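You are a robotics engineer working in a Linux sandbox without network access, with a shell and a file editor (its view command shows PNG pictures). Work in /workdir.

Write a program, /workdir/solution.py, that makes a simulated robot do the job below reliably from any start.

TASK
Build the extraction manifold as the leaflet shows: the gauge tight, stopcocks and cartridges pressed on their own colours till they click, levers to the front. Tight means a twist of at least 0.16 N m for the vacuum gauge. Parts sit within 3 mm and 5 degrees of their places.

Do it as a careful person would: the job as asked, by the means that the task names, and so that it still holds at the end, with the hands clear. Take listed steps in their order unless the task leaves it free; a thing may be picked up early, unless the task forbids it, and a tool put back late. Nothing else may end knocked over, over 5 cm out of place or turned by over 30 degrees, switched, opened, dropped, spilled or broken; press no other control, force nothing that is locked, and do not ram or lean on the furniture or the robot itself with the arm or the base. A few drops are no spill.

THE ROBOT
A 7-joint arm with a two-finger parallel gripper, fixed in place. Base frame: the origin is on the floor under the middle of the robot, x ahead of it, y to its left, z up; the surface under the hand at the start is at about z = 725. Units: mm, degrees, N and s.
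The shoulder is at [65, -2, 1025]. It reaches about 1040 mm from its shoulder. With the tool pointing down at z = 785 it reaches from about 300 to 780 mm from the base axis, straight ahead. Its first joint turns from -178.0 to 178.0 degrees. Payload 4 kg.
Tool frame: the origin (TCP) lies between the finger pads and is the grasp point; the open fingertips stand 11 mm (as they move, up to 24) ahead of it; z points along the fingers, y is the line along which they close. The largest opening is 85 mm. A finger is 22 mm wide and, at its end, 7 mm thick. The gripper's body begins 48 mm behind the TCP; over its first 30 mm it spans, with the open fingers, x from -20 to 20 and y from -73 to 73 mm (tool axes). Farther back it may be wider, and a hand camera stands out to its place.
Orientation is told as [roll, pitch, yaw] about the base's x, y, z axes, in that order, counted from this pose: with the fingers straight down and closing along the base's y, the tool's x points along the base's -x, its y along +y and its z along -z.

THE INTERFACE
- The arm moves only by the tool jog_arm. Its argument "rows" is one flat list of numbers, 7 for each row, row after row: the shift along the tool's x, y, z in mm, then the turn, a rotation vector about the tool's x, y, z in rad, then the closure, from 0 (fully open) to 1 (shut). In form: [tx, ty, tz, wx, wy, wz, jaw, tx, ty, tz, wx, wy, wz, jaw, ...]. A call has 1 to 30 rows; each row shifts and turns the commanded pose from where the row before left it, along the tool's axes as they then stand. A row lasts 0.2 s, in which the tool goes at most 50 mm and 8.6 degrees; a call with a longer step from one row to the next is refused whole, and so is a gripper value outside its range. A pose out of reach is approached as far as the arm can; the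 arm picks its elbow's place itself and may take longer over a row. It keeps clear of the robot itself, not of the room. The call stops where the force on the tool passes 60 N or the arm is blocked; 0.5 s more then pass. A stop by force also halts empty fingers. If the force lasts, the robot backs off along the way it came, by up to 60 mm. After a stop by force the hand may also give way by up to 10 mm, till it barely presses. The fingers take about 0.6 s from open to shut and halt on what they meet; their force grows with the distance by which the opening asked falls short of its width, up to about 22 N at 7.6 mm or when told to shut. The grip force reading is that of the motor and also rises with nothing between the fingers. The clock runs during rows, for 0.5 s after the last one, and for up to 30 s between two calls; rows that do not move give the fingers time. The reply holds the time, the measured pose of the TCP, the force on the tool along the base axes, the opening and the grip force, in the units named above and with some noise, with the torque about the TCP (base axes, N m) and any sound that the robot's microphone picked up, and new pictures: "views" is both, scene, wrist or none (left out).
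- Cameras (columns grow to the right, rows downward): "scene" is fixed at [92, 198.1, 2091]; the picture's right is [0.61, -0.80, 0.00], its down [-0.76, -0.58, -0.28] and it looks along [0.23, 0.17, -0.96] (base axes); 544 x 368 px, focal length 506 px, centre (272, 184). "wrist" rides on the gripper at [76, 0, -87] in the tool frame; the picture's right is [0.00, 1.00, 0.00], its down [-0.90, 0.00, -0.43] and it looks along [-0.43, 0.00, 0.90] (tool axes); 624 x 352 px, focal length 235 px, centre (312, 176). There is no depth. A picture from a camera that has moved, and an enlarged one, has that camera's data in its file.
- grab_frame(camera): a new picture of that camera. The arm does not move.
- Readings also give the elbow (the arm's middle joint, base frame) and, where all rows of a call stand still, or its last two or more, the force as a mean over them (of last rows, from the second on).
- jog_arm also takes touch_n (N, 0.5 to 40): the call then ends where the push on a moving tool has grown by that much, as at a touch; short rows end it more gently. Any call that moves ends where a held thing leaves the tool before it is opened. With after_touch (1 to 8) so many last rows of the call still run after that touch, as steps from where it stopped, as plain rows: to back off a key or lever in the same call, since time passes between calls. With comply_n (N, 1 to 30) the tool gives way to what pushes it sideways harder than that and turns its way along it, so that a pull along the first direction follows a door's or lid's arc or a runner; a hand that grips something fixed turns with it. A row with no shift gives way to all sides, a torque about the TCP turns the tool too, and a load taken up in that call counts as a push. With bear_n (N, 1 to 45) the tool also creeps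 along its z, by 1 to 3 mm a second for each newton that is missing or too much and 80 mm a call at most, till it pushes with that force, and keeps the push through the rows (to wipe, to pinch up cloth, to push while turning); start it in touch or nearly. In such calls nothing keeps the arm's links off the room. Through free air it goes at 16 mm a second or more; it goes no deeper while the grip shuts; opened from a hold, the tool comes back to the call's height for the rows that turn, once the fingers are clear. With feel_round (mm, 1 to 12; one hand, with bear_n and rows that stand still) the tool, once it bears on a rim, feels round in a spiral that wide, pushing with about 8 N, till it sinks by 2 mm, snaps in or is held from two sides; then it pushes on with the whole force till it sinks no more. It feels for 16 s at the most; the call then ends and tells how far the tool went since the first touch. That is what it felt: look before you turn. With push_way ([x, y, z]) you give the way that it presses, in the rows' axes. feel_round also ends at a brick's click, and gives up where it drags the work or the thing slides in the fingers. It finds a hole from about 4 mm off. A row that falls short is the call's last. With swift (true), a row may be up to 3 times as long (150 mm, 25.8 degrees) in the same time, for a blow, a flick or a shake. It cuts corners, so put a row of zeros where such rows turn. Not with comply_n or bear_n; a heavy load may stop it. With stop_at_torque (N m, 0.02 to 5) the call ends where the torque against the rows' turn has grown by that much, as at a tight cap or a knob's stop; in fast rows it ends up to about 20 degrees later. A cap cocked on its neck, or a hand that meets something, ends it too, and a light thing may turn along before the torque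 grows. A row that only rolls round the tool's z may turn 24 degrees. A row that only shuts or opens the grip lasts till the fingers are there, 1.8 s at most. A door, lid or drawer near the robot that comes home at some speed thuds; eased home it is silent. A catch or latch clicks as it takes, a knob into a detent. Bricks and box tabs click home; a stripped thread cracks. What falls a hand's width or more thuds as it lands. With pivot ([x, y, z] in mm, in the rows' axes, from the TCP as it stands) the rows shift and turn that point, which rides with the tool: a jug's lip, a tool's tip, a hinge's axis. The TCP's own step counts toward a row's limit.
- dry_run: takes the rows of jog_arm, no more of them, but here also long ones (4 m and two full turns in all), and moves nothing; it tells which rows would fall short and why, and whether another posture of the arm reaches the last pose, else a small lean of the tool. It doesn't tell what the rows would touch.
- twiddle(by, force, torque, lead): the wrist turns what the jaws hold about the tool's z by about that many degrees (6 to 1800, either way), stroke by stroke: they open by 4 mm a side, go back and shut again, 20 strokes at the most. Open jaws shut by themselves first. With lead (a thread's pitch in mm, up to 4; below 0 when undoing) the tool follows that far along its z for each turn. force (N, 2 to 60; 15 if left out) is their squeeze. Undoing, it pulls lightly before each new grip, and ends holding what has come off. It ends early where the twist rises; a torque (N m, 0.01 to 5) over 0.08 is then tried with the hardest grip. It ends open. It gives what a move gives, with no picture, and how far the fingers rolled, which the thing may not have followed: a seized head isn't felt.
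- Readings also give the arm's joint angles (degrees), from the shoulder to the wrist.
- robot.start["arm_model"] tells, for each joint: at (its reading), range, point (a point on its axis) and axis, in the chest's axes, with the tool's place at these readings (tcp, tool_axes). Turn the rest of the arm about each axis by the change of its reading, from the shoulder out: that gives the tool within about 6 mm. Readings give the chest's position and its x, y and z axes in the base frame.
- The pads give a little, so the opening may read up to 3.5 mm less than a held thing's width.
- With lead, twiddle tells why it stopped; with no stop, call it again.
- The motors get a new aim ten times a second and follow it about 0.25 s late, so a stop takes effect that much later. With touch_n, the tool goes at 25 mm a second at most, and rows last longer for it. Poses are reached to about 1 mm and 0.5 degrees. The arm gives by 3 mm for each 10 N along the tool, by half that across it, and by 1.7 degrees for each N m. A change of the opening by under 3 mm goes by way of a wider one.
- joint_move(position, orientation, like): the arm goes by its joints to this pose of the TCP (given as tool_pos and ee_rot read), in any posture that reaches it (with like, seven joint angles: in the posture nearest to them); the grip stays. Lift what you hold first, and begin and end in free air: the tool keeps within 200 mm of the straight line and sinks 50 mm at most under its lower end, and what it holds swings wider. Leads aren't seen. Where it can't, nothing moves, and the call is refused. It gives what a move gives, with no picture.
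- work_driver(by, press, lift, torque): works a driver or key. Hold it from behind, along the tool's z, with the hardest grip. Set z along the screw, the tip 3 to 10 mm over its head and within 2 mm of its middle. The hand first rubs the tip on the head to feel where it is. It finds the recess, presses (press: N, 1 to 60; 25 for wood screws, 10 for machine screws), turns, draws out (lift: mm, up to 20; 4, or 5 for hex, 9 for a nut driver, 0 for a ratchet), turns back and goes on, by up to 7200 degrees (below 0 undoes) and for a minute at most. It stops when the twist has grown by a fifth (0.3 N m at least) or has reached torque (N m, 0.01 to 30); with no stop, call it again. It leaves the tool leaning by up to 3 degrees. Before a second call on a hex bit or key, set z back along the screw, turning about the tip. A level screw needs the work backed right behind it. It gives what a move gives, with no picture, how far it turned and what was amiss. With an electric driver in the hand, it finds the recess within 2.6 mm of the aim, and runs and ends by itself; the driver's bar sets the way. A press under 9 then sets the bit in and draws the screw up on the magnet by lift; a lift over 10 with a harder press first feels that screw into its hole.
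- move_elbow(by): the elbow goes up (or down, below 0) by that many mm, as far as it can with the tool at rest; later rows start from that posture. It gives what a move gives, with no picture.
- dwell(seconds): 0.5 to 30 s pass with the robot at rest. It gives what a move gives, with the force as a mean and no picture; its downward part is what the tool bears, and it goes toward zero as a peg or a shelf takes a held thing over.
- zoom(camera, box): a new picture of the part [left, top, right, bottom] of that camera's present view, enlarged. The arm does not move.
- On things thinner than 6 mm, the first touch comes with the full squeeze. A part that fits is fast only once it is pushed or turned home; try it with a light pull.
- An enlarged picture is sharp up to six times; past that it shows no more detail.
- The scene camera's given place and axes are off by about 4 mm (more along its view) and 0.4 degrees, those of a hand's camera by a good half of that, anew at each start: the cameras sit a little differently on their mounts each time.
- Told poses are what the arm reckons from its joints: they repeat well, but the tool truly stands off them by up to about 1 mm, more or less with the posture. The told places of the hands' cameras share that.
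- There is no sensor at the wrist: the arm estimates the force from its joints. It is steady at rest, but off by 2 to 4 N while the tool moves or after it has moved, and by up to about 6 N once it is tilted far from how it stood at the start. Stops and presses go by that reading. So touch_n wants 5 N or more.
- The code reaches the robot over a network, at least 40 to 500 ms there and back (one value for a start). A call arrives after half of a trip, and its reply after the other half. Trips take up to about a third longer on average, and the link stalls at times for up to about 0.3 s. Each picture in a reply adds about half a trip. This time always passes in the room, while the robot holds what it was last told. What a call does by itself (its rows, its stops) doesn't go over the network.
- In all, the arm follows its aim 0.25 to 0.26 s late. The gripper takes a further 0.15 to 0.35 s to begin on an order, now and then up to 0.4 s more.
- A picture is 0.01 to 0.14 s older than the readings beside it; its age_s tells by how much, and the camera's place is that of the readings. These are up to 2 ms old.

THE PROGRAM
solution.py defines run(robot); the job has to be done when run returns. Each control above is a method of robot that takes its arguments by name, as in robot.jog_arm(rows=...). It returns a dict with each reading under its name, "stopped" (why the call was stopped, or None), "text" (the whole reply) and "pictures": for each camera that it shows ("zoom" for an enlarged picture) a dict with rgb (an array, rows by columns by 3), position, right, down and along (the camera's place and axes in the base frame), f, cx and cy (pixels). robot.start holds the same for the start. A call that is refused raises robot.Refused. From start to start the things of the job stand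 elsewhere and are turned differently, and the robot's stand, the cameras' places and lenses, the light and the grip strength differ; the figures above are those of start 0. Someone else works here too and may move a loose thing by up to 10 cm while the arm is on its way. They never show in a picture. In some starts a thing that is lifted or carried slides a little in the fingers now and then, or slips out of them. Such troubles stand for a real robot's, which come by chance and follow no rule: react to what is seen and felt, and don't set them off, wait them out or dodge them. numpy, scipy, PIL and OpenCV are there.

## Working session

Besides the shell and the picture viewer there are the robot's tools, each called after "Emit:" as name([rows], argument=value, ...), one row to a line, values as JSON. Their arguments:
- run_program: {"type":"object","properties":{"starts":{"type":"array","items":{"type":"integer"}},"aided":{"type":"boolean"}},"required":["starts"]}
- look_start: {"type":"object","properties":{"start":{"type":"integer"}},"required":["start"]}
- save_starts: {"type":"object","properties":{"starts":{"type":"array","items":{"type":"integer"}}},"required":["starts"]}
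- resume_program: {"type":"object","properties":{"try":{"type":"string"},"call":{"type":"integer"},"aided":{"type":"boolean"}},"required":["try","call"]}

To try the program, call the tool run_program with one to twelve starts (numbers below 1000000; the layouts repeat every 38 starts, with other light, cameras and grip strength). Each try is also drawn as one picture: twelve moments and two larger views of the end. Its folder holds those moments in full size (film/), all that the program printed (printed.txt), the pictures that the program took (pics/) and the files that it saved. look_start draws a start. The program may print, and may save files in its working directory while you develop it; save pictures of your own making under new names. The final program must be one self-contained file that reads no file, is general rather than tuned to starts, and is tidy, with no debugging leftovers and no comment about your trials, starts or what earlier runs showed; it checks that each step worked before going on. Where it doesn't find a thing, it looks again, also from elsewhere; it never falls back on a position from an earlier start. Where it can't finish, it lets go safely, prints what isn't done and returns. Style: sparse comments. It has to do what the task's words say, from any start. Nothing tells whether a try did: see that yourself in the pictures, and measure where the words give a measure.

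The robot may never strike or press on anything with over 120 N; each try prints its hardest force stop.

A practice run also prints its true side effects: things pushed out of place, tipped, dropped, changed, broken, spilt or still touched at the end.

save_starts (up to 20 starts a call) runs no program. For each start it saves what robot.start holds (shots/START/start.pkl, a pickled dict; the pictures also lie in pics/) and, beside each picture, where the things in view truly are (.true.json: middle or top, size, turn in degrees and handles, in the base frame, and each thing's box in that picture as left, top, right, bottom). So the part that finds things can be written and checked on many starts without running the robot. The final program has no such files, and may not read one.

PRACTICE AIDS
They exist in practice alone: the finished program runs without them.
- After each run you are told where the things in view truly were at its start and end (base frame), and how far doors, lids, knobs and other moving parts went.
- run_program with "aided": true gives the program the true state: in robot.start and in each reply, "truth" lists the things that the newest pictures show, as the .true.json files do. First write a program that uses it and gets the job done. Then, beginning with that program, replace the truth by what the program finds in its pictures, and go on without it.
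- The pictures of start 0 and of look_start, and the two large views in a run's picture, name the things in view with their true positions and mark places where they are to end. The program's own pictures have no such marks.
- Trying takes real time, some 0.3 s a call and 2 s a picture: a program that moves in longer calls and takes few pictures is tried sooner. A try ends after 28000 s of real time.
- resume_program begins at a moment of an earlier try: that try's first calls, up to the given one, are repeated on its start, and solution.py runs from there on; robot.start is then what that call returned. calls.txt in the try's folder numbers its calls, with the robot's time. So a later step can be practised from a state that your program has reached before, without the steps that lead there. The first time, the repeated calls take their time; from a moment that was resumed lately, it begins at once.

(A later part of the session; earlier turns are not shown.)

```bash
cd /workdir && sed -n 700,1320p solution.py
```

```text
                self.holding = False
                raise Slipped("it slipped out of the fingers")
            if short:
                return False
        if not options:
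            self.aim = between(self.aim, self.now, 0.25)
        return True

    def straight(self, A, B, step, turn=8.0):
        way = difference(A, B)
        n = int(max(np.linalg.norm(way[:3]) / step, np.linalg.norm(way[3:]) / turn)) + 1
        return [between(A, B, (i + 1) / n) for i in range(n)]

    def go(self, tool, step=30.0, rest=2, **options):
        return self.follow(self.straight(self.aim, tool, step), rest, **options)

    def align(self, tool, point, within=0.3, tries=4):
        """Goes to a pose and corrects, till a point that rides with the tool is over its place."""
        self.go(tool, 2.0)
        for _ in range(tries):
            if np.linalg.norm(self.force) > 20:
                raise Trouble("the hand met something")
            miss = apply(self.now, point) - apply(tool, point)
            turn = wrap(heading_of(self.now) - heading_of(tool))
            if np.hypot(*miss[:2]) < within and abs(miss[2]) < 1 and abs(turn) < 0.6 * within:
                break
            self.aim = between(self.aim, self.now, 0.7)
            self.follow([between(self.aim, tool, 0.5), tool])

    def route(self, tool, height):
        """Up to a height, across and down, turning the way that the wrist allows."""
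        start = self.aim
        wind = self.joints[6] + wrap(self.wind(start) - self.joints[6])
        turn = self.wind(tool) - wind + wrap(bearing(self.wrist(tool)) - bearing(self.wrist(start)))
        turn += wrap(heading_of(tool) - heading_of(start) - turn)
        A, B = (raised(T, max(0.0, height - T[2, 3])) for T in (start, tool))
        level = pose(*B[:3, 3], -turn) @ pose(*-B[:3, 3]) @ B
        n = int(max(np.linalg.norm(B[:3, 3] - A[:3, 3]) / 10, abs(turn) / 2)) + 2
        across = []
        for share in np.linspace(0, 1, n):
            T = between(A, level, share)
            out = T[:2, 3] - self.shoulder[:2]
            place = self.shoulder[:2] + unit(out) * max(np.linalg.norm(out), 340)
            across.append(pose(*place, T[2, 3], share * turn) @ pose(*-T[:3, 3]) @ T)
        spare = min(8.0, max(0.0, min(self.spare(start), self.spare(tool))))
        fine = [self.reachable(T, spare) for T in self.straight(start, A, 10) + across + self.straight(B, tool, 10)]
        corners = {len(self.straight(start, A, 10)), len(fine) - len(self.straight(B, tool, 10)) - 1}
        path, last = [], start
        for i, (T, ahead) in enumerate(zip(fine, fine[1:] + [None])):
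            way = np.full(6, np.inf) if ahead is None or i in corners else difference(last, ahead)
            if np.linalg.norm(way[:3]) > 44 or np.linalg.norm(way[3:]) > 8.3:
                path += self.straight(last, T, 45, 8.4)
                last = T
        return path

    def travel(self, tool, height):
        """Goes to a pose by way of a safe height. Far below that it feels its way, since things may have been moved."""
        for attempt in range(3):
            path, descent = self.route(tool, height), []
            while tool[2, 3] < height - 25 and path[-1][2, 3] < height - 1:
                descent.insert(0, path.pop())
            if self.follow(path) and (not descent or self.follow(descent, touch_n=15)):
                return
            if np.linalg.norm(self.force) > 25 or "force" in (self.stopped or ""):
                raise Trouble("the hand met something on its way")
            self.call("move_elbow", by=200)
            if attempt:
                self.go(self.reachable(raised(self.now, max(0.0, height + 70 - self.now[2, 3]))))
                self.change_posture(self.reachable(raised(tool, max(0.0, height + 70 - tool[2, 3]))))
            self.aim = self.now
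        raise Trouble("the arm can't get there")

    def change_posture(self, tool):
        """Goes to a pose by the joints, ending with the elbow up."""
        angles = Rotation.from_matrix(tool[:3, :3] * [-1, 1, -1]).as_euler("xyz", degrees=True)
        like = np.array([bearing(self.wrist(tool)), 45, 0, 70, 0, 65, np.clip(self.wind(tool), -170, 170)])
        self.call("joint_move", position=tool[:3, 3].tolist(), orientation=angles.tolist(), like=like.tolist())
        self.aim = self.now

    def unwind(self):
        """Where the first joint has turned far from the way that the arm points, sets that right high in free air."""
        out = bearing(self.wrist(self.now))
        if abs(self.joints[0] - out) > 90:
            tool = hand(apply(pose(*self.shoulder[:2], 0, out), (430, 0, BENCH + 350)), out)
            with suppress(Trouble):
                self.travel(tool, tool[2, 3])
                self.change_posture(tool)

    def grip(self, opening):
        self.holding = False
        self.jaw = float(np.clip(1 - opening / 85, 0, 1))
        self.call("jog_arm", rows=[0, 0, 0, 0, 0, 0, self.jaw] * 2)

    def press(self, force, rows=6, **options):
        """Bears straight down."""
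        down = (-self.aim[2, :3]).tolist()
        self.follow([self.aim] * rows, 0, bear_n=force, push_way=down, **options)


# ---------------------------------------------------------------- the cameras

class Eyes:
    def __init__(self, robot, arm):
        self.robot, self.arm = robot, arm
        pictures = robot.start["pictures"]
        self.gains = {name: white_balance(pictures[name]["rgb"]) for name in ("scene", "wrist")}
        self.whole = {name: View(pictures[name], self.gains[name]) for name in ("scene", "wrist")}
        self.seat = inv(arm.now) @ self.whole["wrist"].told
        self.mount = self.scene_error = np.eye(4)

    def look(self, camera, points=None, margin=10.0):
        """A new picture, enlarged round some points."""
        whole = self.whole[camera]
        whole.T = self.arm.now @ self.seat @ self.mount if camera == "wrist" else self.scene_error @ whole.told
        if points is None:
            picture = self.robot.grab_frame(camera=camera)["pictures"][camera]
        else:
            pixels = np.clip(whole.project(points), 0, whole.size)
            extent = np.ptp(pixels, axis=0) + 2 * margin * whole.scale(points.mean(0))
            size = whole.size * np.clip((extent / whole.size).max(), 1 / 6, 1)
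            corner = np.clip((pixels.min(0) + pixels.max(0) - size) / 2, 0, whole.size - size)
            box = np.r_[corner, np.minimum(corner + size, whole.size)]
            picture = self.robot.zoom(camera=camera, box=box.tolist())["pictures"]["zoom"]
        view = View(picture, self.gains[camera])
        if camera == "wrist":
            view.told[:3, 3] = (self.arm.now @ self.seat)[:3, 3]
            view.T = view.told @ self.mount
            view.blinds, view.linkage = self.fingers()
        else:
            view.T = self.scene_error @ view.told
        return view

    def fingers(self):
        half, tip = self.arm.width / 2 + 0.6, fingertip(self.arm.width)
        sides = [self.arm.now @ pose(yaw=side) for side in (0, 180)]
        pad = (-11, half, tip - 38), (11, half + 7.5, tip)
        back = (-9, half + 5, tip - 45), (9, half + 16, tip - 9)
        return ([(T, *box) for T in sides for box in (pad, back)] + [(self.arm.now, (-32, -40, -90), (32, 40, -50))],
                [(T, (-20, half + 3, -60), (20, 75, tip - 36)) for T in sides])


# ---------------------------------------------------------------- the things

class Thing:
    def __init__(self, name, outline, *boxes):
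        self.name, self.outline, self.boxes = name, outline, boxes
        self.height = max(high[2] for _, high in boxes)
        self.corners = np.array([corner for box in boxes for corner in itertools.product(*zip(*box))], float)

    def gripped(self, width, bite, gap):
        """`width` is what the fingers close on, `bite` how far down they reach, `gap` their play when open."""
        self.width, self.bite, self.gap = width, bite, gap
        return self

    def rolling(self, shape, waist):
        """`shape` is its outline from any side; turned end for end about the height `waist`, it looks much the same."""
        self.shape, self.waist = shape, pose(z=waist)
        return self

    def grasp(self, heading, lean=0.0, shift=0.0):
        """The tool's pose in the thing's frame."""
        s, c = abs(np.sin(np.radians(lean))), np.cos(np.radians(lean))
        depth = (self.bite / 2 - 11 * s) / c
        return hand((0, 0, self.height - self.bite / 2), heading, lean) @ pose(shift, 0, depth - fingertip(self.width))


def box(a, b, height):
    return (-a, -b, 0), (a, b, height)


TANK = Thing("tank", tank_outline, box(96, 40, 13), ((-98, -41, 0), (98, -34, 93)), ((-98, 34, 0), (98, 41, 93)),
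             ((-98, -41, 0), (-90, 41, 93)), ((90, -41, 0), (98, 41, 93)),
             ((-100, -44, 0), (166, 44, 3)), ((128, -18, 0), (164, 18, 42)), ((98, -6, 0), (130, 6, 30)))
TRAY = Thing("fittings stand", tray_outline, ((-84, -66, 0), (84, 74, 28)))
STAND = Thing("tube stand", stand_outline, box(84, 22, 26))
RACK = Thing("rack", rack_outline, box(89, 33, 8), box(86, 15, 37), box(8, 5, 71)).gripped(16, 22, 14)
LID = Thing("lid", lid_outline, box(98, 42, 14), box(84, 13, 28)).gripped(26, 13, 14)
GAUGE = (Thing("gauge", gauge_outline, box(5, 5, 17), ((-19, -19, 17), (19, 19, 32)))
         .gripped(40, 14.5, 12).rolling(gauge_shape, 24.5))
TUBES = [Thing(f"tube {i + 1}", tube_outline, box(7.5, 7.5, 66))
         .gripped(16, 18, 11).rolling(tube_shape, 33) for i in range(4)]
STOPCOCKS = {c: Thing(f"{c} stopcock", stopcock_outline(c), box(6.5, 6.5, 34), ((-3, -16, 11), (3, 0, 31)))
             .gripped(13, 19, 11).rolling(stopcock_shape(c), 21) for c in PORTS}
CARTRIDGES = {c: Thing(f"{c} cartridge", cartridge_outline(c), box(7, 7, 66), ((-9, -9, 66), (9, 9, 70)))
              .gripped(19, 18, 10).rolling(cartridge_shape(c), 46.4) for c in PORTS}

LARGE = (TANK, TRAY, RACK, STAND, LID)
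REVERSED = {RACK: pose(yaw=180), STAND: pose(yaw=180), TRAY: pose(0, 8, 0, 180)}
UPRIGHT = (3, 3, 0, 0, 0, 0)
SLIDING = (0, 1, 5, 0, 8, 0)
LEANS = (0, 4, 8, 12, 16, 20, 25, 30, 35)
NECK = 0.79
LEVER_PLAY = 15

GAUGE_SLOT = pose(0, 54, 19)
GAUGE_HOME = pose(146, 0, 33.2)
THREAD_TURN, THREAD_LENGTH = 1080, 3.8
RACK_HOME = pose(0, 0, 13)
LID_HOME = pose(0, 0, 87)

# One half of the hand as balls (x, y, z, radius) in the tool's frame.
HAND_BALLS = [(85, 0, -97, 29), (50, 0, -110, 25), (60, 25, -150, 28), (0, 0, -130, 48), (0, 0, -190, 48),
              (0, 20, -85, 38), (0, 52, -62, 20), (-40, 8, -86, 11), (-34, 23, -86, 11), (-23, 34, -86, 11)]
FINGER_BALLS = [(0, 19, -34, 16), (12, 8, -32, 9), (-12, 8, -32, 9), (12, 26, -44, 9), (-12, 26, -44, 9)]


class OutOfReach(Trouble):
    """No grasp can be reached."""


def standing(thing):
    """The slack for fitting a large thing. Only the tank and the lid have edges crisp enough to tell their height."""
    return 8, 8, 1.5 * (thing in (TANK, LID)), 0, 0, 3


def distance_to(obstacles, points):
    """How far points are from the nearest of some boxes, each given as (pose, low corner, high corner)."""
    T, low, high = (np.array(column) for column in zip(*obstacles))
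    local = (points - T[:, None, :3, 3]) @ T[:, :3, :3]
    return np.linalg.norm(local - np.clip(local, low[:, None], high[:, None]), axis=2).min(0)


def clearance(tool, opening, obstacles):
    """The room round the hand, its camera and the wrist, leaving out the fingers' ends."""
    balls = np.vstack([HAND_BALLS, np.add(FINGER_BALLS, (0, opening / 2, 0, 0))])
    balls = np.vstack([balls, balls * (1, -1, 1, 1)])
    centres = apply(tool, balls[:, :3])
    return (np.minimum(distance_to(obstacles, centres), centres[:, 2] - BENCH) - balls[:, 3]).min()


def extent(part, T, axis):
    """From where to where a round part at T reaches along an axis."""
    ends = []
    for low, high in part.boxes:
        corners = np.array(list(itertools.product(*zip(low, high))), float)
        if low[0] == low[1]:
            corners[:, :2] = corners[:, :1] * unit(T[axis, :2])
        ends += list(apply(T, corners)[:, axis])
    return min(ends), max(ends)


def distinct(found, enough):
    """The best few of some sorted (pose, score), one for each place."""
    poses = []
    for T, score in found:
        if score > enough and len(poses) < 6 and all(np.linalg.norm((T - other)[:3, 3]) > 35 for other in poses):
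            poses.append(T)
    return poses


# ---------------------------------------------------------------- finding and handling

class Hold:
    """Follows a part that may slide down between the pads, or swing about the line along which they close."""

    def __init__(self, part, outline, view, tool, T):
        self.pivot = pose(0, 0, part.height - part.bite / 2, heading_of(inv(T) @ tool))
        self.outline = carried(level_edges(outline), inv(self.pivot))
        self.swing = 1.0 if part in LARGE else 2.0
        seen = fit(view, self.outline, T @ self.pivot, SLIDING, (1.2, 0.8, 0.5))[0]
        self.bias, self.usual = inv(T) @ seen, agreement(view, self.outline, seen)
        if np.abs(difference(self.pivot, self.bias)).max() > 4:
            self.bias = self.pivot

    def track(self, view, T):
        """The part's pose, last known as T."""
        last = T @ self.bias
        seen = fit(view, self.outline, last, SLIDING, (1.5, 0.8, 0.5))[0]
        score = agreement(view, self.outline, seen)
        for across, margin in ((0, 0.1), (8, 0.2)):
            if score < 0.8 * self.usual:
                slides = nudge([(x, 0, z, 0, turn, 0) for x in range(-across, across + 1, 2)
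                                for z in range(-17, 10) for turn in range(-24, 25, 2)])
                other = fit(view, self.outline, best_of(view, self.outline, last @ slides, 1),
                            (across,) + SLIDING[1:], (1.5, 0.8, 0.5))[0]
                if agreement(view, self.outline, other) > score + margin:
                    seen, score = other, agreement(view, self.outline, other)
        way = difference(last, seen)
        moved = np.linalg.norm(way[:3]) > 1.2 or np.linalg.norm(way[3:]) > self.swing
        return seen @ inv(self.bias) if moved and score > 0.6 * self.usual else T


class Handler:
    """Keeps track of where things are, and moves them."""

    def __init__(self, robot):
        self.arm = Arm(robot)
        self.eyes = Eyes(robot, self.arm)
        self.places = {}    # thing: its holder and its pose on that
        self.slots = {}     # small part: the place where it was kept
        self.goals = {}     # part: the place that it was last taken up for
        self.lost = {}      # part: the point where it was last known
        self.fast = set()   # the parts that have clicked home
        self.part = self.held = self.goal = self.hold = None

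    def where(self, thing):
        if thing is None:
            return np.eye(4)
        holder, place = self.places[thing]
        return self.where(holder) @ place

    def note(self, thing, holder, T):
< truncated lines 303-308 >
    def seen_at(self, thing, T):
        """Notes a large thing's pose. Once the lid is on, the tank goes with it."""
        holder, place = self.places.get(thing, (None, None))
        if self.seated(thing):
            self.note(TANK, None, T @ inv(place))
        else:
            self.note(thing, holder, T)

    def lose(self, part):
        T = self.arm.now @ self.held if part is self.part else self.where(part)
        self.lost[part], self.part = apply(T, (0, 0, part.height / 2)), None
        del self.places[part]

    # -- finding things

    def recognise(self, thing, view, near, radius, slack):
        """A large thing's likeliest pose near a place, and how well it matches."""
        found = search(view, thing.outline, near[2, 3], near[:2, 3] - radius, near[:2, 3] + radius, 2.5, count=3)
        T, share = max((fit(view, thing.outline, T, slack, (5, 3, 2, 1.2, 0.8)) for T in found), key=lambda f: f[1])
        if thing in REVERSED and thing in self.places and T[:2, 0] @ self.where(thing)[:2, 0] < 0:
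            T = T @ REVERSED[thing]
        return T, share

    def lookouts(self):
        """Stays, then takes the hand from place to place high over the bench: to either side first, then across."""
        scene = self.eyes.whole["scene"]
        middle = bearing(scene.on_plane(scene.centre, BENCH) - self.arm.shoulder)
        yield
        for swing, radius in [(-55, 430), (40, 430)] + [(swing, 600) for swing in range(54, -55, -18)]:
            place = apply(pose(*self.arm.shoulder[:2], 0, middle + swing), (radius, 0, BENCH + 320))
            self.travel(hand(place, middle + swing + np.copysign(90, self.arm.joints[6])))
            yield

    def survey(self, things, levels=(BENCH,)):
        """Finds large things, with either camera. Where no picture shows one clearly, its best match counts."""
        doubtful = {thing: [] for thing in things}
        for camera in (camera for _ in self.lookouts() for camera in ("scene", "wrist")):
            view = self.eyes.look(camera)
            for thing in list(doubtful):
                for T, share in self.candidates(thing, camera, view, levels):
                    doubtful[thing].append((T, share))
                    if share > 0.7:
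                        self.seen_at(thing, T)
                        del doubtful[thing]
                        break
            if not doubtful:
                break
        for thing, found in doubtful.items():
            if not found:
                raise Trouble(f"the {thing.name} can't be found")
            self.seen_at(thing, max(found, key=lambda f: f[1])[0])

    def candidates(self, thing, camera, view, levels):
        """Poses, with their shares, at which a picture may show a large thing."""
        corners = view.on_plane(view.size * [[0, 0], [1, 0], [0, 1], [1, 1]], BENCH)[:, :2]
        middle, far = (self.arm.shoulder[:2], 980) if camera == "scene" else (view.T[:2, 3], 400)
        low, high = np.clip([corners.min(0), corners.max(0)], middle - far, middle + far)
        for z in levels:
            for near in search(view, thing.outline, z, low, high, count=2, apart=20):
                closer = self.eyes.look(camera, apply(near, thing.corners), 45)
                T, share = self.recognise(thing, closer, near, 50, (8, 8, 8, 0, 0, 3))
                place = closer.on_plane(closer.project(T[:3, 3]), z)
                taken = any(distance_to([obstacle], place + (0, 0, 2))[0] == 0 for obstacle in self.obstacles(thing))
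                whole = closer.shows(apply(T, thing.corners)).mean() > 0.7
                if share > 0.45 and abs(T[2, 3] - z) < 45 and whole and not taken:
                    yield pose(*place, yaw_of(T)), share

    def look(self, thing=None, T=None, margin=6.0):
        """A picture from the hand, enlarged round a thing."""
        points = thing and apply(self.where(thing) if T is None else T, thing.corners)
        view = self.eyes.look("wrist", points, margin)
        for other in self.places:
            if other is not thing and (other not in LARGE or other is self.part):
                T = self.arm.now @ self.held if other is self.part else self.where(other)
                view.blinds += [(T, *box) for box in other.boxes]
        return view

    def sight(self, thing):
        """Measures a large thing from where the hand is. Tells whether it was about where it was thought to be."""
        if thing is RACK and self.seated(RACK):
            return self.sight_deck()
        before, slack = self.where(thing), standing(thing)
        view = self.look(thing, margin=12)
        T, share = fit(view, thing.outline, before, slack)
        for radius in (20, 150):
            if share < 0.65:
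                other = self.recognise(thing, view if radius < 100 else self.look(), before, radius, slack)
                if other[1] > share + 0.05:
                    T, share = other
        if share < 0.45:
            self.survey([thing], [before[2, 3]])
            return False
        self.seen_at(thing, T)
        moved = difference(before, T)
        return np.hypot(*moved[:2]) < 25 and abs(moved[5]) < 8

    def sight_deck(self):
        """Measures the rack in the tank. Where it isn't as it was, looks for the tank from higher up."""
        if self.stands(RACK):
            return True
        before, tool = self.where(TANK), self.arm.aim
        self.revisit(TANK, pose(25), 260)
        if np.abs(difference(before, self.where(TANK))).max() > 2:
            return False
        self.travel(tool)
        return True

    def showing(self, part):
        """The outline of what stands out of a part's holder."""
        holder, place = self.places[part]
        if holder in (TRAY, STAND):
            return above(part.outline, holder.height - 1 - place[2, 3])
        if holder is RACK:
            return above(part.outline, 40)
        return rack_deck_outline if part is RACK and self.seated(RACK) else part.outline

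    def stands(self, part):
        """Measures a part from where the hand is. Tells whether it stands where it was thought to."""
        holder, before, view = self.places[part][0], self.where(part), self.look(part)
        slack = (2, 2, 1, 0, 0, 1) if part in LARGE else (2, 2, 0, 0, 0, 0)
        T, share = fit(view, self.showing(part), before, slack, (2.5, 1.5, 0.8))
        if share < (0.5 if holder in (TRAY, STAND, RACK) else 0.3) or np.linalg.norm(difference(before, T)[:3]) > 3:
            return False
        if part in STOPCOCKS.values() and part not in self.fast:
            T = find_lever(view, T, 180 if part in self.lost else 12)
        self.note(part, holder, T)
        return True

    def expect(self, part):
        if not self.stands(part):
            self.lose(part)
            raise Trouble("it isn't where it should be")

    def overlook(self, T, height, heading=None):
        """Goes where the hand's camera has a good view of a place."""
        if heading is None:
            heading = bearing(T[:3, 3] - self.arm.shoulder) + np.clip(self.arm.joints[6], -120, 120)
        self.travel(self.arm.reachable(hand(T[:3, 3] + (0, 0, height), heading)))

    def revisit(self, thing, place, height, heading=None):
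        """Goes over a place on a large thing and measures it. `heading` tells the camera's side from its pose."""
        for _ in range(3):
            self.overlook(self.where(thing) @ place, height, heading and heading(self.where(thing)))
            if self.sight(thing):
                return

    def take_stock(self):
        """Measures all the large things anew."""
        for thing in LARGE:
            hidden = thing is RACK and self.seated(RACK) or thing is TANK and self.seated(LID)
            if thing in self.places and not hidden:
                with suppress(Trouble):
                    self.revisit(thing, pose(), max(thing.height + 120, self.top() + 50 - self.where(thing)[2, 3]))

    # -- moving about

    def obstacles(self, but=None):
        return [(self.where(thing), *box) for thing in self.places for box in thing.boxes
                if thing not in (self.part, but)]

    def room(self, points, but=None):
        return distance_to(self.obstacles(but), points)

    def effort(self, tool, opening, obstacles):
        """How bad a pose is for the arm's reach and for the hand's room."""
        strain = self.arm.strain(tool)
        if strain == np.inf:
            return strain
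        room = clearance(tool, opening, obstacles)
        return np.inf if room < -2 else strain + max(0.0, 12 - room) / 2

    def top(self):
        return max([BENCH + TANK.height] + [T[2, 3] + high[2] for T, _, high in self.obstacles()])

    def travel(self, tool):
        hang = 30.0
        if self.part:
            hang = max(hang, np.linalg.norm(self.held[:3, 3]) + (20 if self.part in LARGE else 4))
        self.arm.travel(tool, self.top() + hang + 18)

    def choose(self, part, start, lift, target, options):
        """The easiest of several (grasp, place on the target, rise over that place, cost)."""
        obstacles, opening = self.obstacles(part), part.width + part.gap
        end = self.where(target)
        best, lowest, known = None, np.inf, {}

        def effort(tool, rise):
            key = (np.round(tool, 2) + 0).tobytes()
            if key not in known:
                known[key] = self.effort(tool, opening, obstacles) + self.arm.strain(raised(tool, rise))
            return known[key]

        for grasp, place, rise, cost in sorted(options, key=lambda option: option[3]):
            if cost >= lowest:
                break
            cost += effort(start @ grasp, lift)
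            if cost < lowest:
                cost += effort(end @ place @ grasp, rise)
                cost += abs(self.arm.wind(end @ place @ grasp) - self.arm.wind(start @ grasp)) / 90
            if cost < lowest:
                best, lowest = (grasp, place), cost
        if best is None:
            raise OutOfReach("it is out of reach")
        return best

    # -- picking

    def pick(self, part, lift, target, options):
        """Takes up a part, with a grasp that also suits one of its places on the target."""
        arm = self.arm
        arm.jaw = 1 - (part.width + part.gap) / 85
        for _ in range(4):
            grasp, place = self.choose(part, self.where(part), lift, target, options)
            self.travel(arm.reachable(raised(self.where(part) @ grasp, part.bite + 30), 3))
            if self.sight(part if part in LARGE else self.places[part][0]) and arm.spare(self.where(part) @ grasp) > 0:
                break
        else:
            raise Trouble("it doesn't stay in one place")
        if part not in LARGE:
            self.expect(part)
        start, shown = self.where(part), self.showing(part)
        self.close_on(start @ grasp, part.bite)
        start = arm.now @ pose(y=-apply(inv(arm.now) @ start, (0, 0, part.height))[1]) @ inv(arm.now) @ start
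        view = self.look(part, start)
        seen, share = fit(view, shown, start, (2, 2, 0, 0, 0, 2 * (part in LARGE)), (2, 1.2, 0.6))
        if part in LARGE:
            start = seen
        if share < 0.3 or not part.width - 5 < arm.width < part.width + 2.5:
            raise Trouble("the fingers didn't get a proper hold")
        self.part, self.held, self.goal, arm.holding = part, inv(arm.now) @ start, (target, place), True
        self.hold, self.goals[part] = Hold(part, shown, view, arm.now, start), self.goal
        arm.go(raised(arm.aim, lift), 8, 0)

    def close_on(self, tool, clear):
        """Comes down to a grasp from `clear` above it, and shuts the fingers."""
        arm = self.arm
        arm.go(raised(tool, clear + 6), 15, 0)
        arm.align(raised(tool, clear + 3), (0, 0, 20), 0.7, 2)
        if not arm.go(tool, 3, touch_n=9) and arm.now[2, 3] > tool[2, 3] + 4.5:
            raise Trouble("the fingers met something")
        arm.grip(0)

    def check_hold(self):
        """Measures how far the part has slid in the fingers since it was taken."""
        T = self.arm.now @ self.held
        view = self.eyes.look("wrist", apply(T, self.part.corners), 8)
        self.held = inv(self.arm.now) @ self.hold.track(view, T)
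        return view

    # -- placing

    def tool_for(self, goal):
        return goal @ inv(self.held)

    def short_of(self, goal):
        return (self.arm.now @ self.held)[2, 3] - goal[2, 3]

    def bring(self, hover):
        """Carries the held part over its place, and measures where that is."""
        target, place = self.goal
        for _ in range(4):
            self.travel(self.arm.reachable(self.tool_for(self.where(target) @ hover @ place), 3))
            if self.sight(target):
                return self.where(target) @ place
        raise Trouble(f"the {target.name} doesn't stay in one place")

    def lower(self, goal, depth, short=-3.0):
        """Lowers the held part into an opening that is `depth` deep, till it touches or is `short` of its goal."""
        arm, tool = self.arm, self.tool_for(goal)
        arm.go(arm.reachable(raised(tool, depth + 8), 0), 12, 0)
        arm.align(raised(tool, depth + 3), self.held[:3, 3], 0.4, 3)
        arm.clicked = False
        path = arm.straight(arm.aim, raised(tool, depth - 3), 1.0)
        arm.follow(path + arm.straight(path[-1], raised(tool, short), 1.0 + depth / 25), 0, touch_n=7)

    def insert(self, goal, depth, within=3.0):
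        arm = self.arm
        self.lower(goal, depth)
        if self.short_of(goal) > max(within - 1, depth - 8):
            arm.press(9, feel_round=4)
            arm.go(raised(arm.aim, -3 - max(0.0, self.short_of(goal))), 1.0 + depth / 25, 0, touch_n=7)
        if self.short_of(goal) > within and self.hold:
            self.check_hold()
        if self.short_of(goal) > within:
            raise Trouble("it doesn't go down into its place")

    def release(self, rise=30):
        arm, part = self.arm, self.part
        self.places[part], self.part = self.goal, None
        arm.grip(arm.width + part.gap)
        arm.go(arm.reachable(raised(arm.aim, part.bite + 4), 0), 8, 0)
        arm.go(arm.reachable(raised(arm.aim, rise), 3))

    def put_back(self):
        self.goal, origin = self.places[self.part], self.where(self.part)
        self.travel(self.arm.reachable(self.tool_for(raised(origin, 45)), 3))
        self.insert(origin, 25, 6)
        self.release()

    def back_off(self):
        """Gets the hand empty and up into free air. A part that may be fast already is let go where it is."""
        arm = self.arm
        if arm.holding:
            target, place = self.goal
            if np.linalg.norm(difference(self.where(target) @ place, arm.now @ self.held)[:3]) > 4:
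                with suppress(Trouble):
                    self.put_back()
        if arm.holding:
            with suppress(Trouble):
                arm.go(raised(arm.aim, BENCH - arm.aim[2, 3]), 4, 0, touch_n=7)
        if self.part:
            self.lose(self.part)
```

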